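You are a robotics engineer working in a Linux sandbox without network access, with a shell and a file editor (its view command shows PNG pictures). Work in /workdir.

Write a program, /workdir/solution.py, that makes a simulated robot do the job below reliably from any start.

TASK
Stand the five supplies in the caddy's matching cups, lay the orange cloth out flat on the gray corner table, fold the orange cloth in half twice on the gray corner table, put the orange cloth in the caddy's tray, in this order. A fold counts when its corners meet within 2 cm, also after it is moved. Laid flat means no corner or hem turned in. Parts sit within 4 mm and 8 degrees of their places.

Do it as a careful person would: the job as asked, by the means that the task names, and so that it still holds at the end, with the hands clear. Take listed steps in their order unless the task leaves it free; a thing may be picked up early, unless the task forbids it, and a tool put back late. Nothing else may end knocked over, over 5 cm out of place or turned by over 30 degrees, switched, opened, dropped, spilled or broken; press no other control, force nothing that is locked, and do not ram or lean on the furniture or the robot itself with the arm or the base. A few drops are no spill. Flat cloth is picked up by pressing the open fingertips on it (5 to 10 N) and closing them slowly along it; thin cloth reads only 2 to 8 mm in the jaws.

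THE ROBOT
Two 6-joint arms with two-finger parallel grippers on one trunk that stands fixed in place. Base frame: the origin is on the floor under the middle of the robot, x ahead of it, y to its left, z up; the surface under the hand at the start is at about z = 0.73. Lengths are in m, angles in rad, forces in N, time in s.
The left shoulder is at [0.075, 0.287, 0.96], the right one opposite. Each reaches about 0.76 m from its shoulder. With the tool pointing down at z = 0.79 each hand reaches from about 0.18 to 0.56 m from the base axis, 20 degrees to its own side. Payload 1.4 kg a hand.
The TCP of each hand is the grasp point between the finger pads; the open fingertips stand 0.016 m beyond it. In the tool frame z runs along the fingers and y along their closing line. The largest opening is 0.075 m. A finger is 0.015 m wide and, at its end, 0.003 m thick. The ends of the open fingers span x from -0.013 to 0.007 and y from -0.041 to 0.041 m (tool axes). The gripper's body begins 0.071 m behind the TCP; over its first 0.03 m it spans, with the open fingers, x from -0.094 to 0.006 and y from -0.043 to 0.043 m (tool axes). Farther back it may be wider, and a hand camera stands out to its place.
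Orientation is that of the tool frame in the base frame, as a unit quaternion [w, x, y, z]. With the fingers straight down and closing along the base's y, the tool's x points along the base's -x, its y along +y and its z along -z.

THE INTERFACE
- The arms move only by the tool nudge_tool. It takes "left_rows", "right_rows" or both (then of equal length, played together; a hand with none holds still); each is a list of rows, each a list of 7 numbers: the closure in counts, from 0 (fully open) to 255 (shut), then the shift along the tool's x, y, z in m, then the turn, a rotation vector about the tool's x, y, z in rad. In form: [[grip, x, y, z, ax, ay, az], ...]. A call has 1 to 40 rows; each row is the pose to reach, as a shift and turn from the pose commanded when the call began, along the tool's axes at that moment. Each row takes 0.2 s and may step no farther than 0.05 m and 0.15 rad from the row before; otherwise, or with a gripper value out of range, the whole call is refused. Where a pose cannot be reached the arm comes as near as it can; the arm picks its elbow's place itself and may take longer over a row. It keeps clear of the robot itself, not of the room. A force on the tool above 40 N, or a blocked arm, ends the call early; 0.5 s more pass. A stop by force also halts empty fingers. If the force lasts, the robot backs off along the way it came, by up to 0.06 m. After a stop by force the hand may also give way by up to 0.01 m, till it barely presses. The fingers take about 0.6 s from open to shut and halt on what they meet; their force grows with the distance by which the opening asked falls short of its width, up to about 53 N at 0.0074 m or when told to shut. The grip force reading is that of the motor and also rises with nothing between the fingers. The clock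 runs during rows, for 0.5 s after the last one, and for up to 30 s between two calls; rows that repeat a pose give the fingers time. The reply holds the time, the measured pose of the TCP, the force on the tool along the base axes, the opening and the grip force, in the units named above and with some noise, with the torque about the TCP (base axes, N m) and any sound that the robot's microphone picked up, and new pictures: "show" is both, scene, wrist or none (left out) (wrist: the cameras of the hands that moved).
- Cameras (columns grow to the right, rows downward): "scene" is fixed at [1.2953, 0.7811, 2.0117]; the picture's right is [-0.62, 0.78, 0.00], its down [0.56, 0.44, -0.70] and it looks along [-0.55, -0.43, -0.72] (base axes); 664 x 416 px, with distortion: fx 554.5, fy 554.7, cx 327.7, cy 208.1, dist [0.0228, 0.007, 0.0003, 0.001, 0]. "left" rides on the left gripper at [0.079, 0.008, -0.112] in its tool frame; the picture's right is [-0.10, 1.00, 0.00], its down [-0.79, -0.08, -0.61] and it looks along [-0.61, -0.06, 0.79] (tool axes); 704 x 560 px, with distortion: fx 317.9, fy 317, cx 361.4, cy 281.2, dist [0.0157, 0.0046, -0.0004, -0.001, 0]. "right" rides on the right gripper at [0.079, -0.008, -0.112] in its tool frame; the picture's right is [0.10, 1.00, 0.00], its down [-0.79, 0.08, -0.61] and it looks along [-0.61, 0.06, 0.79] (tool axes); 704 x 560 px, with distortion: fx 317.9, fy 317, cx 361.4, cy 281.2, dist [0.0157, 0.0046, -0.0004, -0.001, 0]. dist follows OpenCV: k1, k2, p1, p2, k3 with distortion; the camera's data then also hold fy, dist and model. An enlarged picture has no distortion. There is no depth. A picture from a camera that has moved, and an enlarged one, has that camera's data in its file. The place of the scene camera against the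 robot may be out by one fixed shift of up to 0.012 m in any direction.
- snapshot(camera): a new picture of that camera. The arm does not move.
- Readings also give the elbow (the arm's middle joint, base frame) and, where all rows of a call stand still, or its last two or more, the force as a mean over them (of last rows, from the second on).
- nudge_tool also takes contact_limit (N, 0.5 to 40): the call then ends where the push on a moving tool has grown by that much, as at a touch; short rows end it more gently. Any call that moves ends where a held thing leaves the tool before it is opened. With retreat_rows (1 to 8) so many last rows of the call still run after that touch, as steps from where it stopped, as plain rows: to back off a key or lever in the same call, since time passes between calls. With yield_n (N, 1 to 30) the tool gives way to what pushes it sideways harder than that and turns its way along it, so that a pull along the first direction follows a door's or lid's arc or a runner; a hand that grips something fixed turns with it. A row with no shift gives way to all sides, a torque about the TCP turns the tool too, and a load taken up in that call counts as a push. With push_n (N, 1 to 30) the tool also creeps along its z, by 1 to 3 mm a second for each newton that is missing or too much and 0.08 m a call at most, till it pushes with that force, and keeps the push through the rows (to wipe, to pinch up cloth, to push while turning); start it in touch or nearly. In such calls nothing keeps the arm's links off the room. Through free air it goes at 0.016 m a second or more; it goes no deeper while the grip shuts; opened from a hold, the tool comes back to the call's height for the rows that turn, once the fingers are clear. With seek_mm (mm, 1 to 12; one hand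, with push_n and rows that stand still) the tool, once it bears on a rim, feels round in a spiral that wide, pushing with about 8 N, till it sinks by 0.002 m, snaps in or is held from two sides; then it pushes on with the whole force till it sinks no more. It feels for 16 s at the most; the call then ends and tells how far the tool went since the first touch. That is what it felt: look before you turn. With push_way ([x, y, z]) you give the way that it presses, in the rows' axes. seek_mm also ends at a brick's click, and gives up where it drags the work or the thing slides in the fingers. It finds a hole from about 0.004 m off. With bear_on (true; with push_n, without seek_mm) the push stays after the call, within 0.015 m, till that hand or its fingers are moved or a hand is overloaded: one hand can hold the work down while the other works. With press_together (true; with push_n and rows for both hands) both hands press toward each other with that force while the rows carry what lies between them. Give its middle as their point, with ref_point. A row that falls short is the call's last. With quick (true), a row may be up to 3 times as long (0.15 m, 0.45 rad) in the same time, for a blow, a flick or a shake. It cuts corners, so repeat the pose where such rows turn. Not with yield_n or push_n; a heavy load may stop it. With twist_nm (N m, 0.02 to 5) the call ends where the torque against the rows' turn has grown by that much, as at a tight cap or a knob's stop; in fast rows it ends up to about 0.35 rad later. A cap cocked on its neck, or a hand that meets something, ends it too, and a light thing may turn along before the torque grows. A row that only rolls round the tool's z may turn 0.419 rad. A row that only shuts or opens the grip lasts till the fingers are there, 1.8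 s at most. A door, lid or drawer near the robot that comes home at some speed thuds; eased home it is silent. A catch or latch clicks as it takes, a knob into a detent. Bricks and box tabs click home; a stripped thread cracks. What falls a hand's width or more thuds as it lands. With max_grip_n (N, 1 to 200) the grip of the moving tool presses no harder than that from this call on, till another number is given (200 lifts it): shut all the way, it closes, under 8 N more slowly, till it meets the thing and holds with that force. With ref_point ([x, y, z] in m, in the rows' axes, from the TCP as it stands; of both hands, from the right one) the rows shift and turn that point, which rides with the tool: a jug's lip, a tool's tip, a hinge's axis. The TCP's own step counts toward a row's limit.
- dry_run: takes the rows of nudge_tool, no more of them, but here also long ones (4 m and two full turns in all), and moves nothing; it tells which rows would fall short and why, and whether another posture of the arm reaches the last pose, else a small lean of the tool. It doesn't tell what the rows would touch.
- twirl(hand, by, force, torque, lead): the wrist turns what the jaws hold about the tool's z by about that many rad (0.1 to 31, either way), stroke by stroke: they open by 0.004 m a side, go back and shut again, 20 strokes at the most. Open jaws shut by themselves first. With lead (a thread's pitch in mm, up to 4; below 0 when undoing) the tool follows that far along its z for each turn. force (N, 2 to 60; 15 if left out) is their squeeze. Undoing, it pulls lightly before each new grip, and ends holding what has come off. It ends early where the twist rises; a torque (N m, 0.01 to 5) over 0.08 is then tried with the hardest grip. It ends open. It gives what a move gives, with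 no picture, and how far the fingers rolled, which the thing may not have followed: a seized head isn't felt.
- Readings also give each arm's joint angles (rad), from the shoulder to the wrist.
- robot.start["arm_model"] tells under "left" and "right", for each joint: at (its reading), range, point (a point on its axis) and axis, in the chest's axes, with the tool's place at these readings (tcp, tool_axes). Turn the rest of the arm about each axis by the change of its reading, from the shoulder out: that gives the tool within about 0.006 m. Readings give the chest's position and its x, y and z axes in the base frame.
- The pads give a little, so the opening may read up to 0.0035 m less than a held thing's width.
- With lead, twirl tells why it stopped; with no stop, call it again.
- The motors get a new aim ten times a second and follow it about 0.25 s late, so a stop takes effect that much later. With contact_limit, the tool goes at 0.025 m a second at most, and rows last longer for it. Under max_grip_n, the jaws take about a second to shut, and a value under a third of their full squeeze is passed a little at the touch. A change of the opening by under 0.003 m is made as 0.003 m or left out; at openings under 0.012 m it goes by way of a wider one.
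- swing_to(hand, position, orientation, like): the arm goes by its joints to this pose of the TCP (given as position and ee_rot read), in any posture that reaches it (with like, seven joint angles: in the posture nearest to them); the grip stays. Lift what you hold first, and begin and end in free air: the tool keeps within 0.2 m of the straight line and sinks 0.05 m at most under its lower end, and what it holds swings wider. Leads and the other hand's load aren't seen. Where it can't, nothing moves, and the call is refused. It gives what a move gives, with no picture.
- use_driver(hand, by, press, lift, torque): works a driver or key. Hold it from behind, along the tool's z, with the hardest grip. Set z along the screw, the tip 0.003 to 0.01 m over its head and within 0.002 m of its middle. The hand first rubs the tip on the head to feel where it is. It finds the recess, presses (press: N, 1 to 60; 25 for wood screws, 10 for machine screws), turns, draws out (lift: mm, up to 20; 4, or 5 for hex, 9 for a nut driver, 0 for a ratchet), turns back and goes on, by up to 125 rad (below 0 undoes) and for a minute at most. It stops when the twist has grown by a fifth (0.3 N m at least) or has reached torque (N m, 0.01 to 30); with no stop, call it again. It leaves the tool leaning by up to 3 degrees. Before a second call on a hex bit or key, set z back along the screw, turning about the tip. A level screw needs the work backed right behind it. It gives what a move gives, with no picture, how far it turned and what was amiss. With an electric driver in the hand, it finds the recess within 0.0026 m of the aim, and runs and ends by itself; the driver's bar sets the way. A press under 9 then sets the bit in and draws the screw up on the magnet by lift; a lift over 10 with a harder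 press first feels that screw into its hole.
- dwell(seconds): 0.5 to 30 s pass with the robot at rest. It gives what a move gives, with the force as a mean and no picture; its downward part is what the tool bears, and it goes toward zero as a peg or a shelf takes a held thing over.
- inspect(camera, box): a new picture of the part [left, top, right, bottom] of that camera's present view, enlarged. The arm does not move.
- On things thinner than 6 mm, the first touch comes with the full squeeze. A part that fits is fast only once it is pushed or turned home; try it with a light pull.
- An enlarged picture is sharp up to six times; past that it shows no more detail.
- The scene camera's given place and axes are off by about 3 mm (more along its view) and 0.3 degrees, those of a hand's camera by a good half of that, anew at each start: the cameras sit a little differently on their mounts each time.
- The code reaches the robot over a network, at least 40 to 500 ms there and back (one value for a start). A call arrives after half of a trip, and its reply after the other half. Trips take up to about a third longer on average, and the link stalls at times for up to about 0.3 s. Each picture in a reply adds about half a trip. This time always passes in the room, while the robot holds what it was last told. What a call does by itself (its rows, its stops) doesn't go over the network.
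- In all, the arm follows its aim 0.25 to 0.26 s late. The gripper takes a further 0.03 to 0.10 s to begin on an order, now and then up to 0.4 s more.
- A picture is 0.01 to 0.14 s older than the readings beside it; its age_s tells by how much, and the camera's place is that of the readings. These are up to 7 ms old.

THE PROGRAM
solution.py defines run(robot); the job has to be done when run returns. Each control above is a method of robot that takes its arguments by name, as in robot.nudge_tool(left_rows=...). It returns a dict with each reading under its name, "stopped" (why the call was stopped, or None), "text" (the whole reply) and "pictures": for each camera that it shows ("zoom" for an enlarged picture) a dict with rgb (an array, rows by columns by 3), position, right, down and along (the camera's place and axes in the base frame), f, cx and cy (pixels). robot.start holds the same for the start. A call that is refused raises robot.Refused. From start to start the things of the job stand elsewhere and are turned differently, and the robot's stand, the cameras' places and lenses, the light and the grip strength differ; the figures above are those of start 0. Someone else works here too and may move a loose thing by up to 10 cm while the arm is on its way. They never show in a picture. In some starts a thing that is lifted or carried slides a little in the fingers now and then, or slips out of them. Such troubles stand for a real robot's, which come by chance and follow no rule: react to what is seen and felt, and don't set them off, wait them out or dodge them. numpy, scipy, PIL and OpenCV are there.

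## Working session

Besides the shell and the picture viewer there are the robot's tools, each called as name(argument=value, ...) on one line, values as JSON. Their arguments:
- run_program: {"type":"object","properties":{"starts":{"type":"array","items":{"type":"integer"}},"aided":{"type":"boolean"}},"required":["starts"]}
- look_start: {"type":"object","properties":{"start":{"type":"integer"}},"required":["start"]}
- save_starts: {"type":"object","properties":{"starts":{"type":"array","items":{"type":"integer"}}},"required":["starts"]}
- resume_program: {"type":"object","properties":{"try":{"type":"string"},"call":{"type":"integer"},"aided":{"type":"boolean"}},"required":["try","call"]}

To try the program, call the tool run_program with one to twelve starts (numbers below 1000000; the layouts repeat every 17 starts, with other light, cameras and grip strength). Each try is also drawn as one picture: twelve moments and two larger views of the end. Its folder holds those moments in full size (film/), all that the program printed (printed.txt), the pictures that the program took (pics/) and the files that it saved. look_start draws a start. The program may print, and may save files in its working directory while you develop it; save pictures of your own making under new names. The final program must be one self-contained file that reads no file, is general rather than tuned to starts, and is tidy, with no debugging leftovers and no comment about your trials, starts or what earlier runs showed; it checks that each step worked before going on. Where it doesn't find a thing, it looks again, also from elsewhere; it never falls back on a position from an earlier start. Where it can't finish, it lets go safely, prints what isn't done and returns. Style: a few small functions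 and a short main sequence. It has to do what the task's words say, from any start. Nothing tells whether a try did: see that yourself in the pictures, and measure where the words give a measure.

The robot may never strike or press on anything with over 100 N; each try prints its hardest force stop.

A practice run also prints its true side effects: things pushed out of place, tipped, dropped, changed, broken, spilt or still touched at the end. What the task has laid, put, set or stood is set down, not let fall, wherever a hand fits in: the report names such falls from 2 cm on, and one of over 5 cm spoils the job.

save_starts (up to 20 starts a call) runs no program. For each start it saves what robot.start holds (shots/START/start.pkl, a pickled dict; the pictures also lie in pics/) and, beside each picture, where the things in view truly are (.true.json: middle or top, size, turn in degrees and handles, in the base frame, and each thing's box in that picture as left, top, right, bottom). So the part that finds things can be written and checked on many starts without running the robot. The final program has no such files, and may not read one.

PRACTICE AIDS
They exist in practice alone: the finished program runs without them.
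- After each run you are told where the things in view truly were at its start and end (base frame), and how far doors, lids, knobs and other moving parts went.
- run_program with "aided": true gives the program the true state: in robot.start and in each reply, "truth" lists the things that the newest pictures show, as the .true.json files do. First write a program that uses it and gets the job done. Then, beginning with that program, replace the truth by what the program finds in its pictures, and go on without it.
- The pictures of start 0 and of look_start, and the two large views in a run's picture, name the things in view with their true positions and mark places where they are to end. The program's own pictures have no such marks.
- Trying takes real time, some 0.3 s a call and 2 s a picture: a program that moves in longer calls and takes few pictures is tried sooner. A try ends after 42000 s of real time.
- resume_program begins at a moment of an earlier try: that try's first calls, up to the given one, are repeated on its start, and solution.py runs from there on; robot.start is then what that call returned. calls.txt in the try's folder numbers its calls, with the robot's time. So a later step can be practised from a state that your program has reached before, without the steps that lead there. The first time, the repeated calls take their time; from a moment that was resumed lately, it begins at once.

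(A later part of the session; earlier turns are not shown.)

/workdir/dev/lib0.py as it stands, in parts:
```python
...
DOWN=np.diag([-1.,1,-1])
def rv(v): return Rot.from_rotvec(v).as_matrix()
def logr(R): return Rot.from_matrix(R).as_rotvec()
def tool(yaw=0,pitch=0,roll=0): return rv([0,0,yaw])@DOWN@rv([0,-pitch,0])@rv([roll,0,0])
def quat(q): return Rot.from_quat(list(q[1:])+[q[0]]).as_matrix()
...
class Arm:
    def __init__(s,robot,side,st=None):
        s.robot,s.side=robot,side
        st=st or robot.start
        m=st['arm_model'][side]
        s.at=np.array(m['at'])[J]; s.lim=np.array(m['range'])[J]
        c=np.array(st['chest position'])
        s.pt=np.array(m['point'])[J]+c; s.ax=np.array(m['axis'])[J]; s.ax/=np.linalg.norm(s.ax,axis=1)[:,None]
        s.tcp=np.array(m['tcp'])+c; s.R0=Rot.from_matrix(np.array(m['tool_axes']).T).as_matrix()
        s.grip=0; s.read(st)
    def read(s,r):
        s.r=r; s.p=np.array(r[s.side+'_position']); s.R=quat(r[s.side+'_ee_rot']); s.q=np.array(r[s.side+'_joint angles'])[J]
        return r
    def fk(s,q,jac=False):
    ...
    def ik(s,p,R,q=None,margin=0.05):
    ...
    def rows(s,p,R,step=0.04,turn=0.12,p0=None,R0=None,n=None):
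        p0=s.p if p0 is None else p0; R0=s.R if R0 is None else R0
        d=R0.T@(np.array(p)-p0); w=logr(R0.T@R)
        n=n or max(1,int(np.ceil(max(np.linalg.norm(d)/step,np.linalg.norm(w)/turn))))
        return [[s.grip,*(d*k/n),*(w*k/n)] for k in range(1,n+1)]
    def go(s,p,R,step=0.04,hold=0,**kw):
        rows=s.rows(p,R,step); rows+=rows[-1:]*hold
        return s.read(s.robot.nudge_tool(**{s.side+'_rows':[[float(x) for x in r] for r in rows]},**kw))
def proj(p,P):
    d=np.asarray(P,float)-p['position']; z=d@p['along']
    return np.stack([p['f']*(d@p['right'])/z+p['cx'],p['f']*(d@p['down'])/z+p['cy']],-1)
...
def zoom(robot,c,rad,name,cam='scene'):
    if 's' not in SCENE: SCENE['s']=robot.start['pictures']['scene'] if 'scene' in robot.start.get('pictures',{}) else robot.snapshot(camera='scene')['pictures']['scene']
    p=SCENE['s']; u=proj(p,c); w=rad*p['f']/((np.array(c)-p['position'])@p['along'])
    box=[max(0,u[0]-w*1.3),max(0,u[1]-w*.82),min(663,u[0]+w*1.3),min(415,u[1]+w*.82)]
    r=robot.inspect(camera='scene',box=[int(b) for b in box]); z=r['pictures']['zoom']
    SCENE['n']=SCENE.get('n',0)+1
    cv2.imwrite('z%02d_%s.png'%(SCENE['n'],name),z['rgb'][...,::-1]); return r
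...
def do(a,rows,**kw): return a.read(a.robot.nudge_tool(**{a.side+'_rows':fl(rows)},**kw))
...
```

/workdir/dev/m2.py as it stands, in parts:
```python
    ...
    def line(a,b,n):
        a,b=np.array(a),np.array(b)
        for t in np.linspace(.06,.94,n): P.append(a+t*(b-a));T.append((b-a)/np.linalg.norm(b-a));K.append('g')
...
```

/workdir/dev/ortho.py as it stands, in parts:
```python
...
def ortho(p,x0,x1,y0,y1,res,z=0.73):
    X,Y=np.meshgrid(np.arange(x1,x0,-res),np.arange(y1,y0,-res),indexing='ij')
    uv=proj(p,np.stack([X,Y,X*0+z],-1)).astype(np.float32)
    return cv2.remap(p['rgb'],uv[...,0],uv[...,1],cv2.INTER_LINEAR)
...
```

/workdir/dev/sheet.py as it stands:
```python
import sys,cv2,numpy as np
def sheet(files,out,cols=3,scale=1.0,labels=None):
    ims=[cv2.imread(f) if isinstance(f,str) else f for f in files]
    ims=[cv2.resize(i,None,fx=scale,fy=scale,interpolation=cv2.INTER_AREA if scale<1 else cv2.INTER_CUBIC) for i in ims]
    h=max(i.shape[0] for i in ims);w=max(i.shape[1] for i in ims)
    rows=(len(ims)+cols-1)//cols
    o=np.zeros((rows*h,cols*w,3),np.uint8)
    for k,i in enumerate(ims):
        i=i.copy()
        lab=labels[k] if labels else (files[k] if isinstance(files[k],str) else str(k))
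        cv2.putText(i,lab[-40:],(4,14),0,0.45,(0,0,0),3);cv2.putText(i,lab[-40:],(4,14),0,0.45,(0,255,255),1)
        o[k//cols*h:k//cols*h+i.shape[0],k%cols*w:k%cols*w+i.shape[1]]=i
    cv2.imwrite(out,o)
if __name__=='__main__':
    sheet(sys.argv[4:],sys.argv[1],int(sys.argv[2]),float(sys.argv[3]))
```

View /workdir/dev/s1.png

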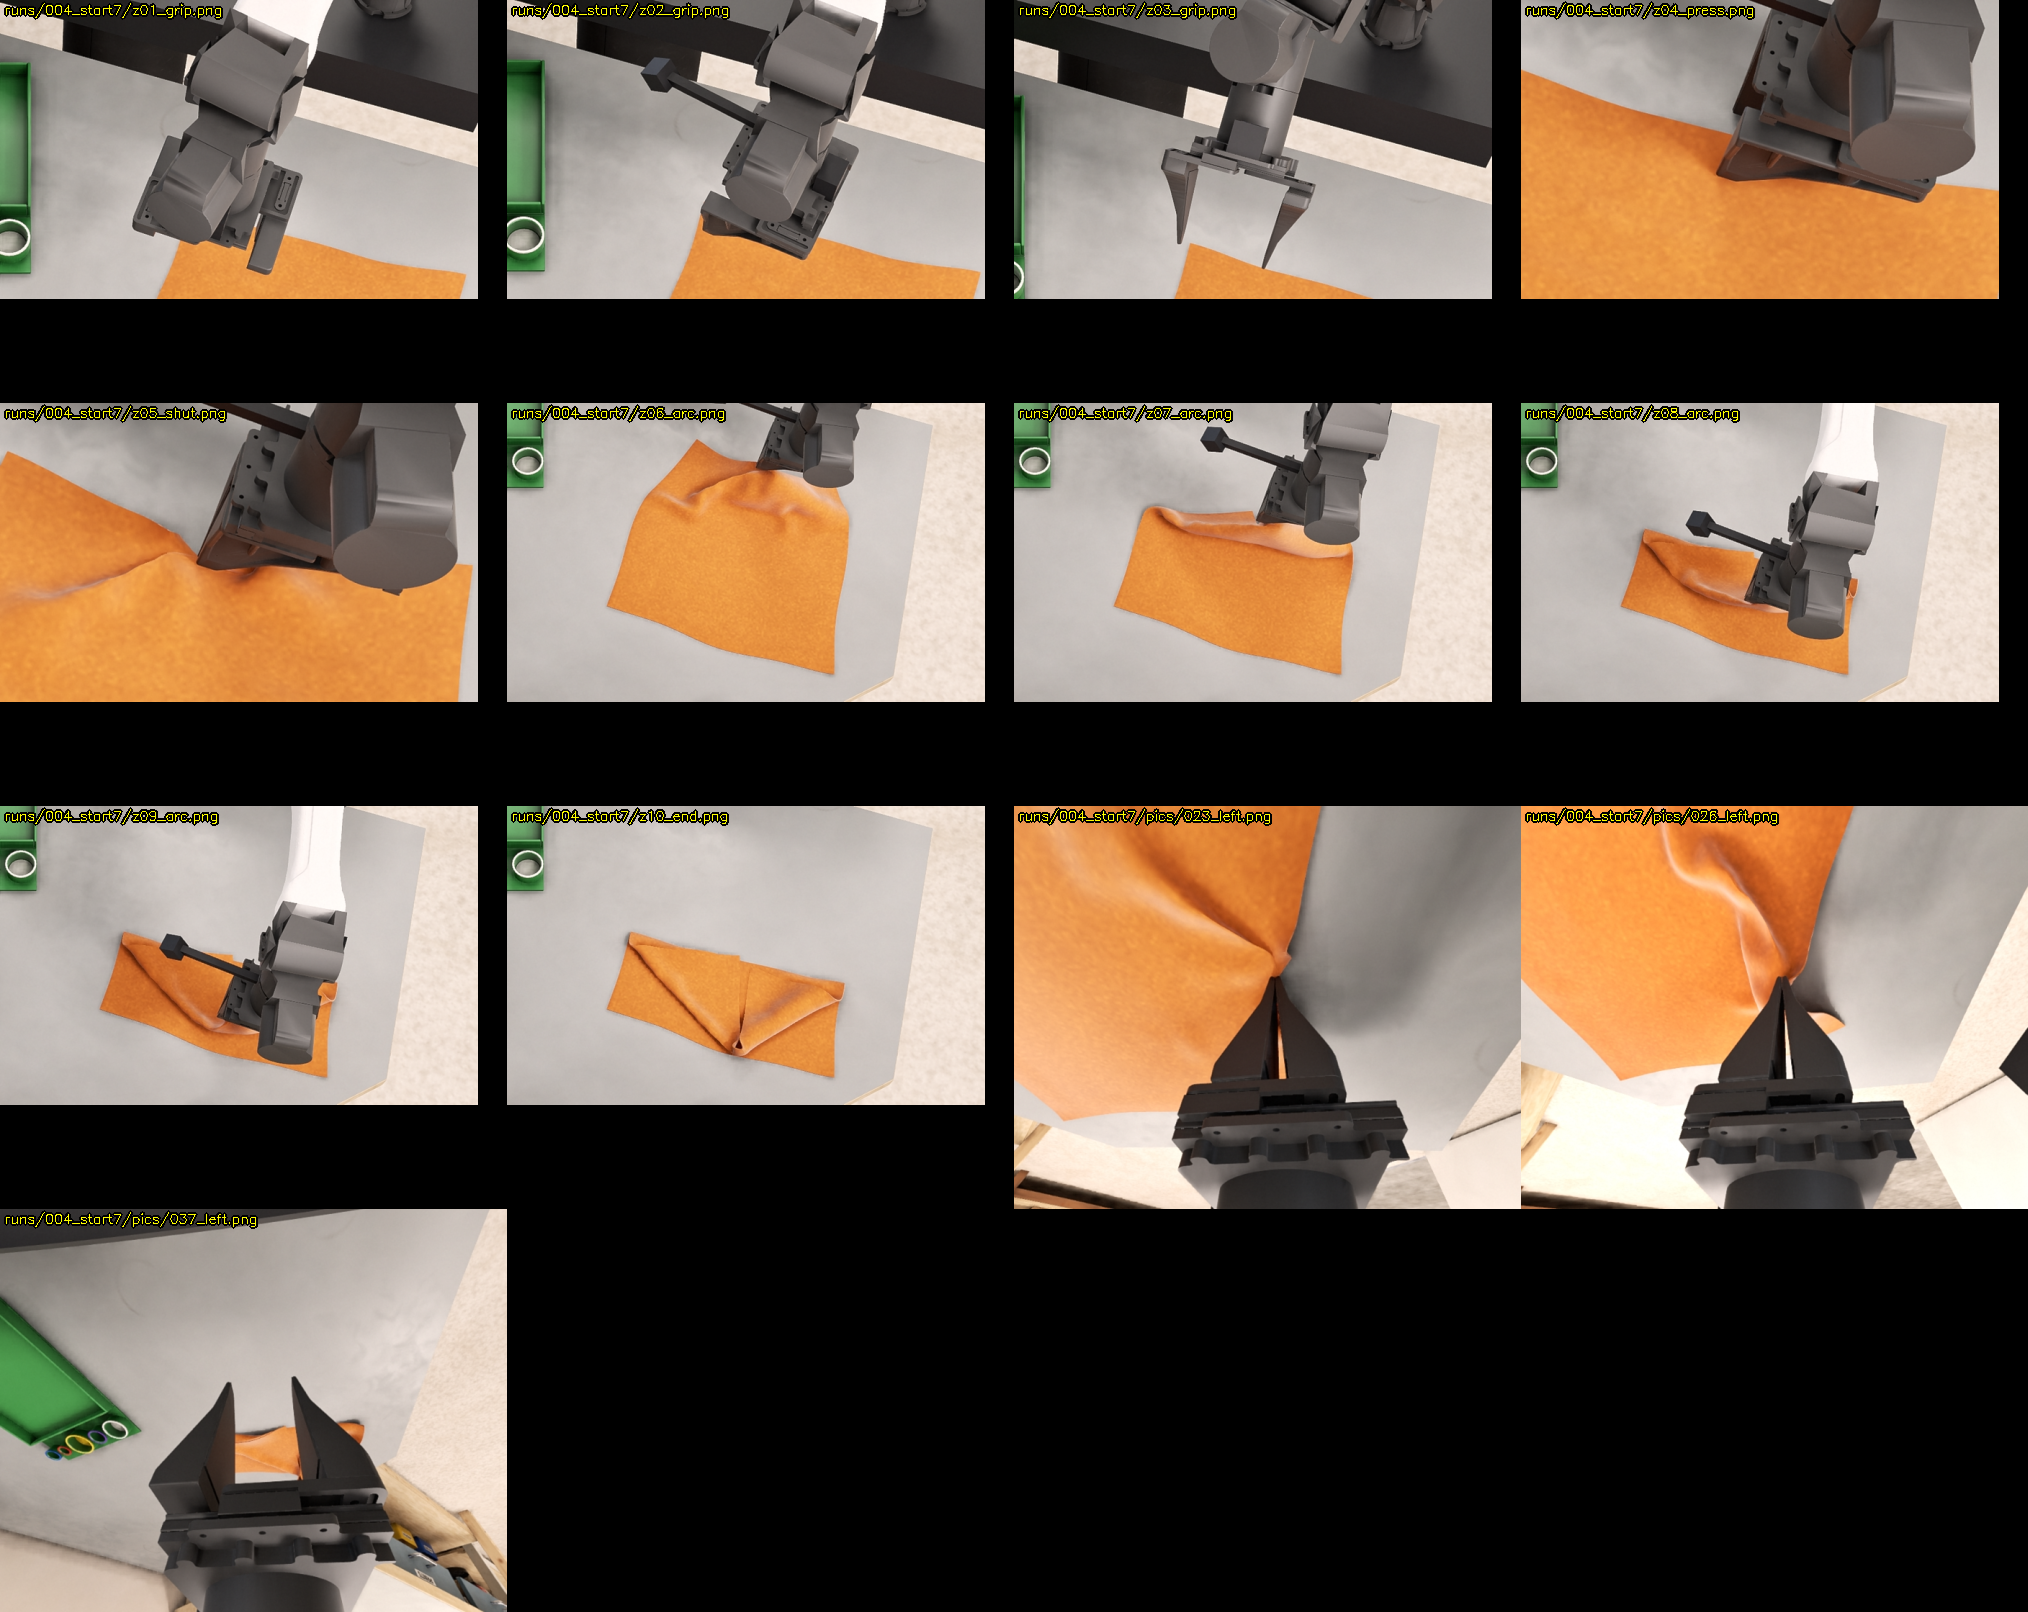

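```bash
cd /workdir/dev; cat > m5.py <<'E'
from lib0 import *
import ortho
from sheet import sheet
log=pickle.load(open('../runs/004_start7/log.pkl','rb')); ims=[]
for (r,s),plane in zip(log[3:],('xz','yz')):
    c=s['pictures']['right']; p=np.array(r['left_position']);R=quat(r['left_ee_rot'])
    A,Z=np.meshgrid(np.arange(-.13,.13,.0004),np.arange(-.24,.04,.0004))
    P=np.stack([A,A*0-.045,Z],-1) if plane=='xz' else np.stack([A*0-.01,A,Z],-1)
    uv=ortho.proj(c,P@R.T+p).astype(np.float32); o=cv2.remap(c['rgb'],uv[...,0],uv[...,1],cv2.INTER_CUBIC)[...,::-1].copy()
    o=(255*(o/255.)**.6).astype(np.uint8)
    for a in np.arange(-.12,.13,.02): u=int((a+.13)/.0004); cv2.line(o,(u,0),(u,700),(0,200,0),1); cv2.putText(o,'%d'%round(a*1e3),(u,690),0,.4,(0,0,255))
    for a in np.arange(-.22,.04,.02): u=int((a+.24)/.0004); cv2.line(o,(0,u),(700,u),(0,200,0),1); cv2.putText(o,'%d'%round(a*1e3),(0,u),0,.4,(0,0,255))
    ims.append(o); print(R.T@(c['position']-p))
ims.append(cv2.imread('../runs/004_start7/z03_grip.png')[:,150:500]); ims[-1]=cv2.resize(ims[-1],None,fx=1.6,fy=1.6)
sheet(ims,'s1.png',3,.9)
E
python3 m5.py
```

```text
[-0.00996686 -0.4569839  -0.08296745]
[-0.45961929 -0.04058196 -0.09266905]
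```

View /workdir/dev/s1.png

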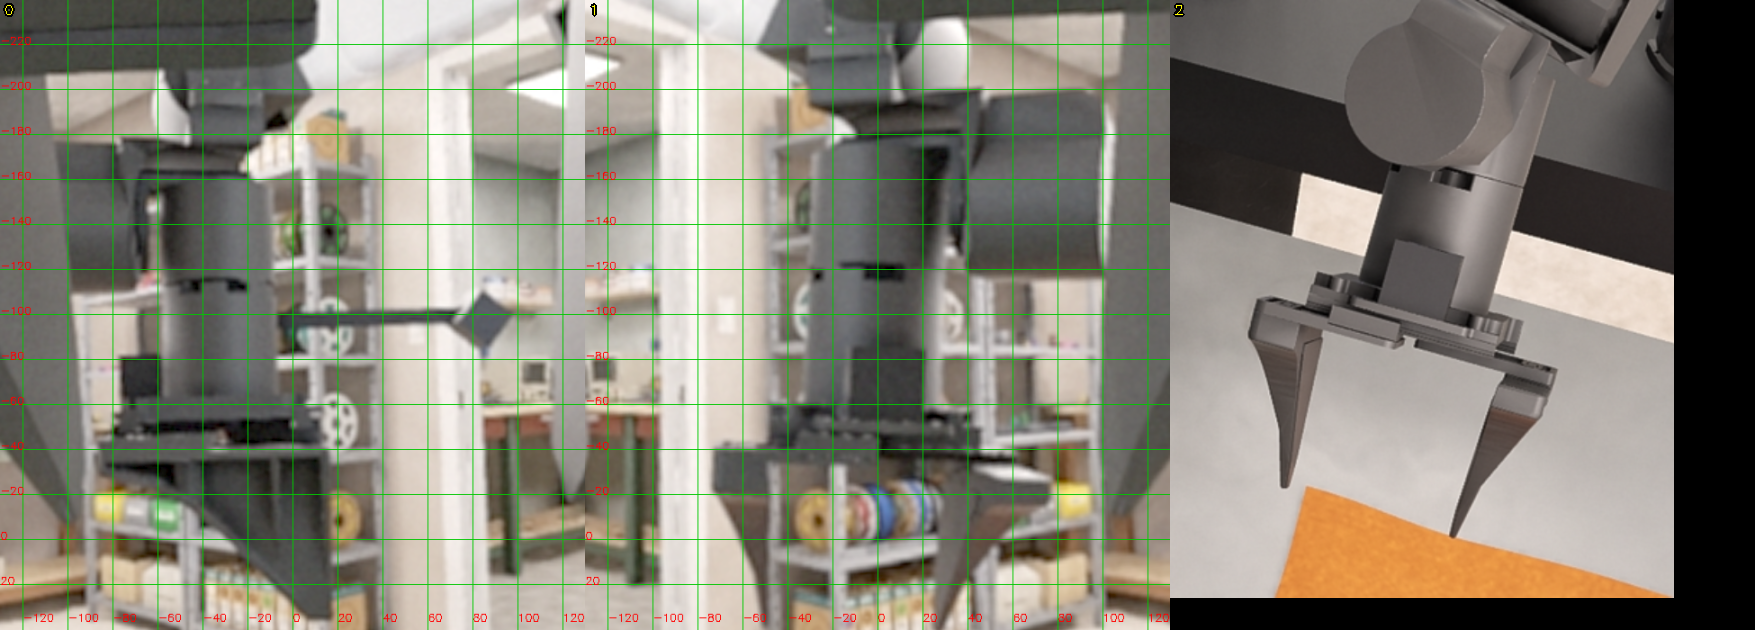

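```bash
cd /workdir; cat > dev/exp3.py <<'E'
import os
def wxyz(R): q=Rot.from_matrix(R).as_quat(); return [float(x) for x in (q[3],*q[:3])]
def swing(a,p,R): return a.read(a.robot.swing_to(hand=a.side,position=[float(x) for x in p],orientation=wxyz(R)))
def slim(r): return {k:v for k,v in r.items() if k not in('text',)}
def run(robot):
    s=int(os.getcwd().split('start')[-1]); t0=time.time()
    T={t['name']:t for t in robot.start['truth']}
    c=np.array(T['green caddy']['centre'])
    L,Rt=Arm(robot,'left'),Arm(robot,'right')
    log=[slim(robot.start)]; rng=np.random.default_rng(s)
    L.grip=Rt.grip=240
    def view(a,p,R,tag):
        q0=a.q; r=a.go(p,R,hold=1,show='wrist'); r['side']=a.side; r['tag']=tag; r['q0']=q0; log.append(slim(r))
    view(L,[0.30,0.3,1.02],DOWN,'cloth')
    view(Rt,[0.27,-0.52,1.0],DOWN,'survey'); view(Rt,[0.40,-0.33,0.98],tool(-1.4),'survey'); view(Rt,[0.30,-0.62,0.98],tool(0.9),'survey')
    for a,n in((Rt,10),(L,8)):
        k=0
        while k<n:
            R=tool(rng.uniform(-1.8,1.8),rng.uniform(-0.3,0.7),rng.uniform(-.2,.2))
            p=np.array([rng.uniform(0.25,0.6),rng.uniform(-0.5,0.4),rng.uniform(0.84,0.98)])
            if (a is L and p[1]<-0.1): continue
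            cam=p+R@[0.079,0,-0.112]
            if cam[0]<0.19 or (p[1]<c[1]-0.05 and p[2]<0.92): continue
            d=R.T@(c+[.04,0,0]-cam); al=np.array([-.61,0,.79]);dn=np.array([-.79,0,-.61])
            u,v=d[1]/(d@al),d@dn/(d@al)
            if d@al<0.1 or abs(u)>0.7 or not -0.55<v<-0.1: continue
            q=a.q;ok=True
            for t in np.linspace(0,1,8)[1:]:
                pp=a.p+t*(p-a.p)
                q=a.ik(pp,a.R@rv(t*logr(a.R.T@R)),q,0.1)
                if q is None or (pp[1]<c[1]-.12 and pp[2]<.92): ok=False;break
            if not ok: continue
            k+=1; view(a,p,R,'caddy')
        if a is Rt:
            if s in(1,2):
                p=np.array([.47,-.15,.86]);R=tool(.6); a.go(p+[0,0,.1],R); print(swing(a,p,R)['text'][:300]); qc=a.ik(p,R); fr=[(qc,slim(a.r))]
                for d in [1]*3+[-1]*8+[1]*8+[-2]*3+[3,-3,3,-3]:
                    q1=qc+d*.004*np.array([1,1,1,1.5,1.5,1.5]); p1,R1=a.fk(q1); p0,R0=a.fk(qc)
                    do(a,a.rows(p1,R1,p0=p0,R0=R0)); qc=q1; fr.append((qc,slim(a.r)))
                a.read(robot.dwell(seconds=2)); fr.append((qc,slim(a.r)))
                pickle.dump(fr,open('fr.pkl','wb'))
            a.go([a.p[0],a.p[1],1.0],a.R); a.go([0.25,-0.45,1.0],DOWN)
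            L.go([.35,.3,.97],tool(-1.2))
    pickle.dump(log,open('log.pkl','wb')); print('real',time.time()-t0)
E
cat dev/lib0.py dev/exp3.py > solution.py
```

```text
(no output)
```

run_program(starts=[1,2,5,11], aided=true)

```text
start 1: the program ran to its end; ended at 108 s after 54 calls; force stops 0; side effects: none; picture: runs/005_start1/film.png
truly, at the start (base frame, m): green caddy middle [0.437, -0.204, 0.742], turned -76.0 degrees; alcohol bottle middle [0.362, -0.483, 0.783], turned -87.0 degrees; glue stick middle [0.363, -0.407, 0.778], turned -93.0 degrees; grease jar middle [0.413, -0.549, 0.756], turned -146.0 degrees; needle tube middle [0.436, -0.451, 0.773], turned -93.0 degrees; oil bottle middle [0.513, -0.415, 0.771], turned -93.0 degrees; orange cloth middle [0.563, 0.342, 0.731], its own corners [[0.365, 0.441, 0.731], [0.461, 0.155, 0.731], [0.751, 0.246, 0.731], [0.655, 0.532, 0.733]], 100% lying open; gray corner table top [0.526, -0.156, 0.73], turned -90.0 degrees; caddy's tray top [0.403, -0.212, 0.734], turned -76.0 degrees; supplies board middle [0.436, -0.451, 0.736], turned -93.0 degrees; teal t-shirt middle [0.6, -0.661, 0.772], its own corners (two of the hem, then the upper outer ends) [[0.504, -0.671, 0.732], [0.621, -0.648, 0.731], [0.505, -0.735, 0.74], [0.523, -0.597, 0.733]], the middle of its top edge [0.683, -0.713, 0.74], 11% lying open
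truly, at the end (base frame, m): green caddy middle [0.437, -0.204, 0.742], turned -76.0 degrees; alcohol bottle middle [0.362, -0.483, 0.783], turned -87.0 degrees; glue stick middle [0.363, -0.407, 0.778], turned -93.0 degrees; grease jar middle [0.413, -0.549, 0.756], turned -146.0 degrees; needle tube middle [0.436, -0.451, 0.773], turned -93.0 degrees; oil bottle middle [0.513, -0.415, 0.771], turned -93.0 degrees; orange cloth middle [0.563, 0.342, 0.731], its own corners [[0.365, 0.441, 0.731], [0.461, 0.155, 0.731], [0.751, 0.246, 0.731], [0.655, 0.532, 0.733]], 100% lying open; gray corner table top [0.526, -0.156, 0.73], turned -90.0 degrees; caddy's tray top [0.403, -0.212, 0.734], turned -76.0 degrees; supplies board middle [0.436, -0.451, 0.736], turned -93.0 degrees
t: 47.5
left_position: [0.3016, 0.3001, 1.0167]
left_ee_rot: [-0.003, -0.003, 1.0, 0.003]
left_wrist_force: [1.0, 0.2, -0.9]
left_ft_torque: [0.02, -0.04, 0.0]
left_width: 0.004
left_finger_force: 0.0
left_joint angles: [0.002, 0.065, 0.0, 1.614, 1.47, 1.576, 0.009]
left_elbow: [0.0969, 0.3, 1.223]

real 203.18635725975037

start 2: the program ran to its end; ended at 107 s after 54 calls; force stops 0; side effects: none; picture: runs/005_start2/film.png
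truly, at the start (base frame, m): green caddy middle [0.367, -0.24, 0.742], turned -72.0 degrees; alcohol bottle middle [0.32, -0.617, 0.783], turned 25.0 degrees; glue stick middle [0.296, -0.568, 0.778], turned 34.0 degrees; grease jar middle [0.224, -0.615, 0.756], turned 144.0 degrees; needle tube middle [0.34, -0.543, 0.773], turned -102.0 degrees; oil bottle middle [0.422, -0.52, 0.771], turned -102.0 degrees; orange cloth middle [0.479, 0.28, 0.731], its own corners [[0.323, 0.438, 0.731], [0.322, 0.136, 0.731], [0.626, 0.129, 0.731], [0.626, 0.431, 0.733]], 100% lying open; gray corner table top [0.456, -0.226, 0.73], turned -90.0 degrees; caddy's tray top [0.333, -0.251, 0.734], turned -72.0 degrees; supplies board middle [0.34, -0.543, 0.736], turned -102.0 degrees; teal t-shirt middle [0.529, -0.731, 0.772], its own corners (two of the hem, then the upper outer ends) [[0.434, -0.741, 0.732], [0.55, -0.719, 0.731], [0.434, -0.806, 0.74], [0.452, -0.668, 0.733]], the middle of its top edge [0.613, -0.784, 0.74], 11% lying open
truly, at the end (base frame, m): green caddy middle [0.367, -0.24, 0.742], turned -72.0 degrees; alcohol bottle middle [0.32, -0.617, 0.783], turned 25.0 degrees; glue stick middle [0.296, -0.568, 0.778], turned 34.0 degrees; grease jar middle [0.224, -0.615, 0.756], turned 144.0 degrees; needle tube middle [0.34, -0.543, 0.773], turned -102.0 degrees; oil bottle middle [0.422, -0.52, 0.771], turned -102.0 degrees; orange cloth middle [0.479, 0.28, 0.731], its own corners [[0.323, 0.438, 0.731], [0.322, 0.136, 0.731], [0.626, 0.129, 0.731], [0.626, 0.431, 0.733]], 100% lying open; gray corner table top [0.456, -0.226, 0.73], turned -90.0 degrees; caddy's tray top [0.333, -0.251, 0.734], turned -72.0 degrees; supplies board middle [0.34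, -0.543, 0.736], turned -102.0 degrees
t: 49.0
left_position: [0.2989, 0.3023, 1.019]
left_ee_rot: [0.0, -0.003, 1.0, 0.004]
left_wrist_force: [0.4, 0.1, -0.3]
left_ft_torque: [0.03, -0.01, 0.04]
left_width: 0.0041
left_finger_force: 0.0
left_joint angles: [-0.003, 0.049, 0.0, 1.62, 1.473, 1.58, 0.002]
left_elbow: [0.0929, 0.2999, 1.2241
real 198.23178243637085

start 5: the program ran to its end; ended at 65 s after 25 calls; force stops 0; side effects: none; picture: runs/005_start5/film.png
truly, at the start (base frame, m): green caddy middle [0.367, -0.172, 0.742], turned -87.0 degrees; alcohol bottle middle [0.51, -0.393, 0.748], turned -82.0 degrees; glue stick middle [0.253, -0.408, 0.778], turned -87.0 degrees; grease jar middle [0.258, -0.488, 0.758], turned -87.0 degrees; needle tube middle [0.33, -0.444, 0.773], turned -87.0 degrees; oil bottle middle [0.318, -0.507, 0.771], turned 61.0 degrees; orange cloth middle [0.467, 0.307, 0.731], its own corners [[0.262, 0.392, 0.731], [0.379, 0.113, 0.731], [0.661, 0.224, 0.731], [0.545, 0.503, 0.733]], 100% lying open; gray corner table top [0.456, -0.156, 0.73], turned -90.0 degrees; caddy's tray top [0.332, -0.174, 0.734], turned -87.0 degrees; supplies board middle [0.33, -0.444, 0.736], turned -87.0 degrees; teal t-shirt middle [0.529, -0.661, 0.772], its own corners (two of the hem, then the upper outer ends) [[0.434, -0.671, 0.732], [0.55, -0.648, 0.731], [0.434, -0.735, 0.74], [0.452, -0.597, 0.733]], the middle of its top edge [0.613, -0.713, 0.74], 11% lying open
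truly, at the end (base frame, m): green caddy middle [0.367, -0.172, 0.742], turned -87.0 degrees; alcohol bottle middle [0.51, -0.393, 0.748], turned -82.0 degrees; glue stick middle [0.253, -0.408, 0.778], turned -87.0 degrees; grease jar middle [0.258, -0.488, 0.758], turned -87.0 degrees; needle tube middle [0.33, -0.444, 0.773], turned -87.0 degrees; oil bottle middle [0.318, -0.507, 0.771], turned 61.0 degrees; orange cloth middle [0.467, 0.307, 0.731], its own corners [[0.262, 0.392, 0.731], [0.379, 0.113, 0.731], [0.661, 0.224, 0.731], [0.545, 0.503, 0.733]], 100% lying open; gray corner table top [0.456, -0.156, 0.73], turned -90.0 degrees; caddy's tray top [0.332, -0.174, 0.734], turned -87.0 degrees; supplies board middle [0.33, -0.444, 0.736], turned -87.0 degrees; teal t-shirt middle [0.529, -0.661, 0.772], its own corners (two of the hem, then the upper outer ends) [[0.434, -0.671, 0.732], [0.55, -0.648, 0.731], [0.434, -0.735, 0.74], [0.452, -0.597, 0.733]], the middle of its top edge [0.613, -0.713, 0.74], 11% lying open
real 135.97452926635742

start 11: the program ran to its end; ended at 77 s after 25 calls; force stops 0; side effects: none; picture: runs/005_start11/film.png
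truly, at the start (base frame, m): green caddy middle [0.324, -0.187, 0.742], turned -94.0 degrees; alcohol bottle middle [0.369, -0.512, 0.783], turned -86.0 degrees; glue stick middle [0.241, -0.617, 0.743], turned 4.0 degrees; grease jar middle [0.341, -0.571, 0.756], turned -36.0 degrees; needle tube middle [0.292, -0.477, 0.773], turned -86.0 degrees; oil bottle middle [0.428, -0.473, 0.765], turned 171.0 degrees; orange cloth middle [0.436, 0.296, 0.731], its own corners [[0.289, 0.461, 0.731], [0.272, 0.16, 0.731], [0.575, 0.137, 0.731], [0.591, 0.439, 0.733]], 100% lying open; gray corner table top [0.42, -0.191, 0.73], turned -90.0 degrees; caddy's tray top [0.289, -0.185, 0.734], turned -94.0 degrees; supplies board middle [0.292, -0.477, 0.736], turned -86.0 degrees
truly, at the end (base frame, m): green caddy middle [0.324, -0.187, 0.742], turned -94.0 degrees; alcohol bottle middle [0.369, -0.512, 0.783], turned -86.0 degrees; glue stick middle [0.241, -0.617, 0.743], turned 4.0 degrees; grease jar middle [0.341, -0.571, 0.756], turned -36.0 degrees; needle tube middle [0.292, -0.477, 0.773], turned -86.0 degrees; oil bottle middle [0.428, -0.473, 0.765], turned 171.0 degrees; orange cloth middle [0.436, 0.296, 0.731], its own corners [[0.289, 0.461, 0.731], [0.272, 0.16, 0.731], [0.575, 0.137, 0.731], [0.591, 0.439, 0.733]], 100% lying open; gray corner table top [0.42, -0.191, 0.73], turned -90.0 degrees; caddy's tray top [0.289, -0.185, 0.734], turned -94.0 degrees; supplies board middle [0.292, -0.477, 0.736], turned -86.0 degrees; teal t-shirt middle [0.493, -0.696, 0.772], its own corners (two of the hem, then the upper outer ends) [[0.398, -0.706, 0.732], [0.515, -0.683, 0.731], [0.399, -0.77, 0.74], [0.417, -0.633, 0.733]], the middle of its top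 edge [0.577, -0.749, 0.74], 11% lying open
real 148.845228433609
```

```bash
cd /workdir; ls -ld --time-style=full-iso runs/*/solution.py runs/*/film.png | tail -8 | cut -c30-; cd dev; cat > m6.py <<'E'
from lib0 import *
import glob
np.set_printoptions(suppress=True,linewidth=200,precision=1)
for f in sorted(glob.glob('../runs/*/fr.pkl')):
    fr=pickle.load(open(f,'rb')); st=pickle.load(open(f.replace('fr.pkl','log.pkl'),'rb'))[0]; A=Arm(None,'right',st); q0=fr[0][0]
    for qc,r in fr:
        A.read(r); print('%.1f'%r['t'],(qc-q0)[0]*1e3//1,(qc-A.q)*1e3,(A.fk(qc)[0]-A.p)*1e3)
E
python3 m6.py
```

```text
030 1970-01-01 00:00:00.000000000 +0000 runs/005_start1/film.png
644 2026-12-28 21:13:26.572143125 +0000 runs/005_start1/solution.py
543 1970-01-01 00:00:00.000000000 +0000 runs/005_start11/film.png
644 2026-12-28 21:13:24.022605667 +0000 runs/005_start11/solution.py
668 1970-01-01 00:00:00.000000000 +0000 runs/005_start2/film.png
644 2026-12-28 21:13:27.367226387 +0000 runs/005_start2/solution.py
216 1970-01-01 00:00:00.000000000 +0000 runs/005_start5/film.png
644 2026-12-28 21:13:25.355895617 +0000 runs/005_start5/solution.py
47.5 0.0 [ 3.6  8.6 13.7 -8.   6.9  3.5] [-2.3 -0.8 -7.3]
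48.7 4.0 [ 5.6 14.6 -5.3  6.  10.9  9.5] [-1.9  0.  -5. ]
49.7 8.0 [ 4.6  7.6  0.7 -3.   8.9  7.5] [-0.3  0.5 -3.4]
50.8 12.0 [ 1.6 11.6  0.7  6.   3.9  9.5] [-3.  -0.8 -5.1]
51.8 8.0 [ 1.6  7.6 -1.3  0.  -0.1  3.5] [-0.7  0.2 -2.9]
52.9 4.0 [-1.4  2.6 -3.3 -6.  -4.1 -2.5] [ 1.7  0.5 -1. ]
53.9 0.0 [ -5.4  -0.4  -4.3  -7.  -10.1  -8.5] [2.8 0.3 0.7]
54.9 -5.0 [ -5.4  -4.4  -8.3  -6.  -13.1  -5.5] [3.6 0.9 3.1]
56.1 -9.0 [ -4.4  -8.4 -12.3  -6.  -12.1 -11.5] [5.1 1.3 5.6]
57.2 -13.0 [ -3.4 -10.4   6.7  -4.   -7.1  -3.5] [ 0.5 -0.3  3.1]
58.3 -17.0 [ -5.4 -16.4   2.7  -6.   -6.1  -4.5] [ 2.5 -0.4  5.8]
59.3 -21.0 [ -2.4 -20.4  -1.3  -9.   -5.1  -8.5] [4.2 0.3 8. ]
60.4 -17.0 [ -0.4 -14.4   0.7   3.   -1.1  -2.5] [ 0.8 -0.2  5.8]
61.5 -13.0 [  0.6 -10.4   4.7   0.    0.9   1.5] [-0.1 -0.4  3.2]
62.5 -9.0 [ 4.6 -6.4  5.7  1.   6.9  9.5] [-1.3  0.1  1.4]
63.5 -5.0 [ 4.6 -2.4  3.7 -2.   5.9  4.5] [-0.6  0.6  0.1]
64.5 0.0 [ 3.6  1.6 -2.3  7.   4.9  9.5] [-1.5 -0.  -0.1]
65.7 4.0 [ 3.6  5.6 -5.3  5.   5.9  8.5] [-0.6  0.8 -1.1]
66.7 8.0 [ 6.6  9.6 -3.3 11.  11.9  7.5] [-3.2 -0.  -3.1]
67.7 12.0 [ 5.6 11.6 -1.3  6.  10.9  6.5] [-2.3 -0.6 -4.2]
68.8 4.0 [ 0.6  2.6 -7.3  6.   0.9 -5.5] [ 0.4 -0.3  0.5]
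69.8 -5.0 [-4.4 -7.4  0.7 -9.  -6.1 -7.5] [ 3.1 -0.   2.5]
70.8 -13.0 [ -3.4 -13.4  -5.3  -4.   -6.1  -7.5] [4.1 0.7 7.2]
71.8 0.0 [ 3.6 -1.4 -0.3  7.   8.9  9.5] [-1.6  0.2  1.3]
72.9 -13.0 [ -3.4 -15.4   2.7  -9.   -6.1  -7.5] [ 3.5 -0.1  5.2]
73.9 0.0 [ 3.6 -3.4 -2.3  6.   6.9  3.5] [-0.5  0.3  1.8]
74.9 -13.0 [ -3.4 -15.4  -5.3 -11.   -4.1  -3.5] [5.6 1.  6.6]
77.8 -13.0 [ -3.4 -15.4  -5.3 -11.   -6.1  -3.5] [5.3 1.  6.4]
49.0 0.0 [  5.6  -1.5  16.1 -11.   10.9   9.4] [-1.3  0.1 -3.6]
50.0 4.0 [ 3.6  4.5  9.1 -3.  10.9  8.4] [-2.1 -0.6 -3.9]
51.0 8.0 [ 4.6  8.5 -3.9  4.   8.9 10.4] [-0.8  0.8 -2.4]
52.0 12.0 [ 5.6 14.5 -1.9  9.   8.9  6.4] [-2.6  0.  -4.8]
53.0 8.0 [ 2.6  6.5 -2.9 -3.   2.9  0.4] [ 0.4  0.5 -2.9]
54.1 4.0 [-1.4  2.5 -4.9 -5.   0.9 -2.6] [ 2.5  0.1 -0.9]
55.1 0.0 [-1.4 -1.5 -4.9 -2.  -5.1 -3.6] [2.2 0.7 1.2]
56.1 -5.0 [-4.4 -5.5 -7.9 -5.  -9.1 -9.6] [3.7 0.7 3.1]
57.1 -9.0 [ -2.4 -10.5  -2.9 -11.   -8.1  -2.6] [4.2 1.2 4.2]
58.1 -13.0 [ -5.4 -13.5  -6.9  -5.  -11.1  -8.6] [4.4 0.7 6.8]
59.1 -17.0 [ -7.4 -17.5  -3.9  -7.  -12.1  -4.6] [5.  0.6 7.5]
60.1 -21.0 [ -7.4 -22.5   4.1 -10.  -12.1 -10.6] [ 3.8 -0.3  7.9]
61.1 -17.0 [ -3.4 -13.5  -1.9   2.   -8.1  -4.6] [ 1.6 -0.1  5.6]
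62.1 -13.0 [-1.4 -7.5  2.1  4.  -2.1 -0.6] [-0.5 -0.3  3. ]
63.1 -9.0 [ 0.6 -3.5  4.1  1.   1.9  5.4] [-0.4 -0.3  0.9]
64.1 -5.0 [2.6 0.5 1.1 6.  7.9 6.4] [-1.6 -0.1 -0.5]
65.2 0.0 [5.6 4.5 2.1 6.  4.9 3.4] [-2.6  0.5 -2. ]
66.4 4.0 [ 5.6  6.5  6.1  4.  10.9  8.4] [-2.9  0.2 -4.3]
67.4 8.0 [ 6.6 12.5  4.1  4.   9.9 12.4] [-3.8  0.3 -5.6]
68.4 12.0 [ 6.6 14.5  1.1  5.   7.9  7.4] [-3.3  0.5 -5.8]
69.4 4.0 [ 0.6  6.5 -4.9 -0.  -3.1 -2.6] [ 0.4  0.8 -2. ]
70.4 -5.0 [-2.4 -3.5 -0.9 -7.  -6.1 -3.6] [1.9 0.3 1.1]
71.4 -13.0 [ -5.4 -13.5  -6.9  -6.  -13.1  -3.6] [4.5 1.6 6.1]
72.4 0.0 [3.6 0.5 3.1 5.  1.9 2.4] [-2.3  0.4 -0.8]
73.4 -13.0 [ -3.4 -13.5  -4.9  -8.   -6.1  -3.6] [4.6 0.8 5.7]
74.4 0.0 [3.6 0.5 5.1 1.  4.9 2.4] [-1.3 -0.4 -1.7]
75.4 -13.0 [ -3.4 -11.5  -6.9  -1.   -4.1  -5.6] [3.3 0.2 6.1]
78.2 -13.0 [ -3.4 -11.5  -6.9   1.   -4.1  -5.6] [3.1 0.3 5.8]
```

```bash
cd /workdir
cd dev; cat > core.py <<'E'
import numpy as np
import cv2
from scipy.ndimage import gaussian_filter1d, map_coordinates
from scipy.spatial.transform import Rotation

TABLE = 0.73
UP = np.array([0., 0., 1.])
HUES = dict(red=(2, 14), orange=(26, 11), yellow=(52, 12), green=(125, 38), teal=(186, 17), blue=(218, 16), purple=(266, 24))
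CUPX = dict(blue=(.0915, .0105), red=(.057, .008), yellow=(.012, .021), purple=(-.0375, .0125), white=(-.084, .018))

def turn(vector):
    return Rotation.from_rotvec(vector).as_matrix()
def turn_of(matrix):
    return Rotation.from_matrix(matrix).as_rotvec()
def unit(v):
    return v / (np.linalg.norm(v, axis=-1, keepdims=True) + 1e-12)

def finger(width):
    return np.array([[x, width / 2 + y, z] for x, y, z in [(.004, 0, .017), (.004, .004, .017), (-.013, .004, .017), (-.013, 0, .017),(.007,0,0),
        (.007, 0, -.06), (.007, .036, -.056), (-.05, 0, -.03), (-.05, .017, -.03),(.007,.036,-.07)]])

class View:
    def __init__(self, picture, p, R, width):
        self.K = np.array([[picture['f'], 0, picture['cx'] - .5], [0, picture.get('fy', picture['f']), picture['cy'] - .5], [0, 0, 1]])
        self.rgb = picture['rgb']
        if 'dist' in picture:
            self.rgb = cv2.undistort(self.rgb, self.K, np.array(picture['dist']))
        self.mount = R.T @ (picture['position'] - p), R.T @ Rotation.from_matrix(np.array([picture[k] for k in ('right', 'down', 'along')]).T).as_matrix()
        self.p, self.R = p, R
        self.free = np.ones(self.rgb.shape[:2], np.uint8)
        body = [[x, y, z] for x in (-.09, .009) for y in (-.045 - width/2*.9, .045 + width/2*.9) for z in (-.056, -.15)]
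        for part in finger(width), finger(width) * [1, -1, 1], np.array(body):
            cv2.fillConvexPoly(self.free, cv2.convexHull(self.pixel(part).round().astype(np.int32)), 0)
        self.free = cv2.erode(self.free, np.ones((5, 5), np.uint8), borderValue=0)
        self.maps = {}
    def pixel(self, local):
        d = (local - self.mount[0]) @ self.mount[1] @ self.K.T
        return d[..., :2] / np.maximum(d[..., 2:], .01)
    def project(self, points):
        return self.pixel((points - self.p) @ self.R)
    @property
    def eye(self):
        return self.p + self.R @ self.mount[0]
    def colour(self, name):
        if name not in self.maps:
            h, s, v = cv2.split(cv2.cvtColor(cv2.GaussianBlur(self.rgb, (0, 0), .7).astype(np.float32) / 255, cv2.COLOR_RGB2HSV))
            if name == 'white':
                m = np.clip((v - .5) / .3, 0, 1) * np.clip((.3 - s) / .1, 0, 1)
            else:
                hue, spread = HUES[name]
                m = np.exp(-(((h - hue + 180) % 360 - 180) / spread) ** 4) * np.clip((s - .15) / .2, 0, 1) * np.clip(v / .08 - .5, 0, 1)
            self.maps[name] = m * self.free
        return self.maps[name]
E
cat > m7.py <<'E'
from core import *
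import pickle,glob
from lib0 import quat
from sheet import sheet
ims=[]
for f,idx in (('../runs/005_start1/log.pkl',[1,2,3,4]),('../runs/005_start2/log.pkl',[2,3]),('../runs/005_start11/log.pkl',[2,4]),('../runs/003_start0/log.pkl',[3])):
    log=pickle.load(open(f,'rb'))
    for i in idx:
        r=log[i];s=r['side']; v=View(r['pictures'][s],np.array(r[s+'_position']),quat(r[s+'_ee_rot']),r[s+'_width'])
        im=v.rgb[...,::-1].copy(); cv2.drawContours(im,cv2.findContours(v.free,cv2.RETR_LIST,1)[0],-1,(0,0,255),1); ims.append(im[:430])
sheet(ims,'s1.png',3,.85)
E
python3 m7.py
```

```text
(no output)
```

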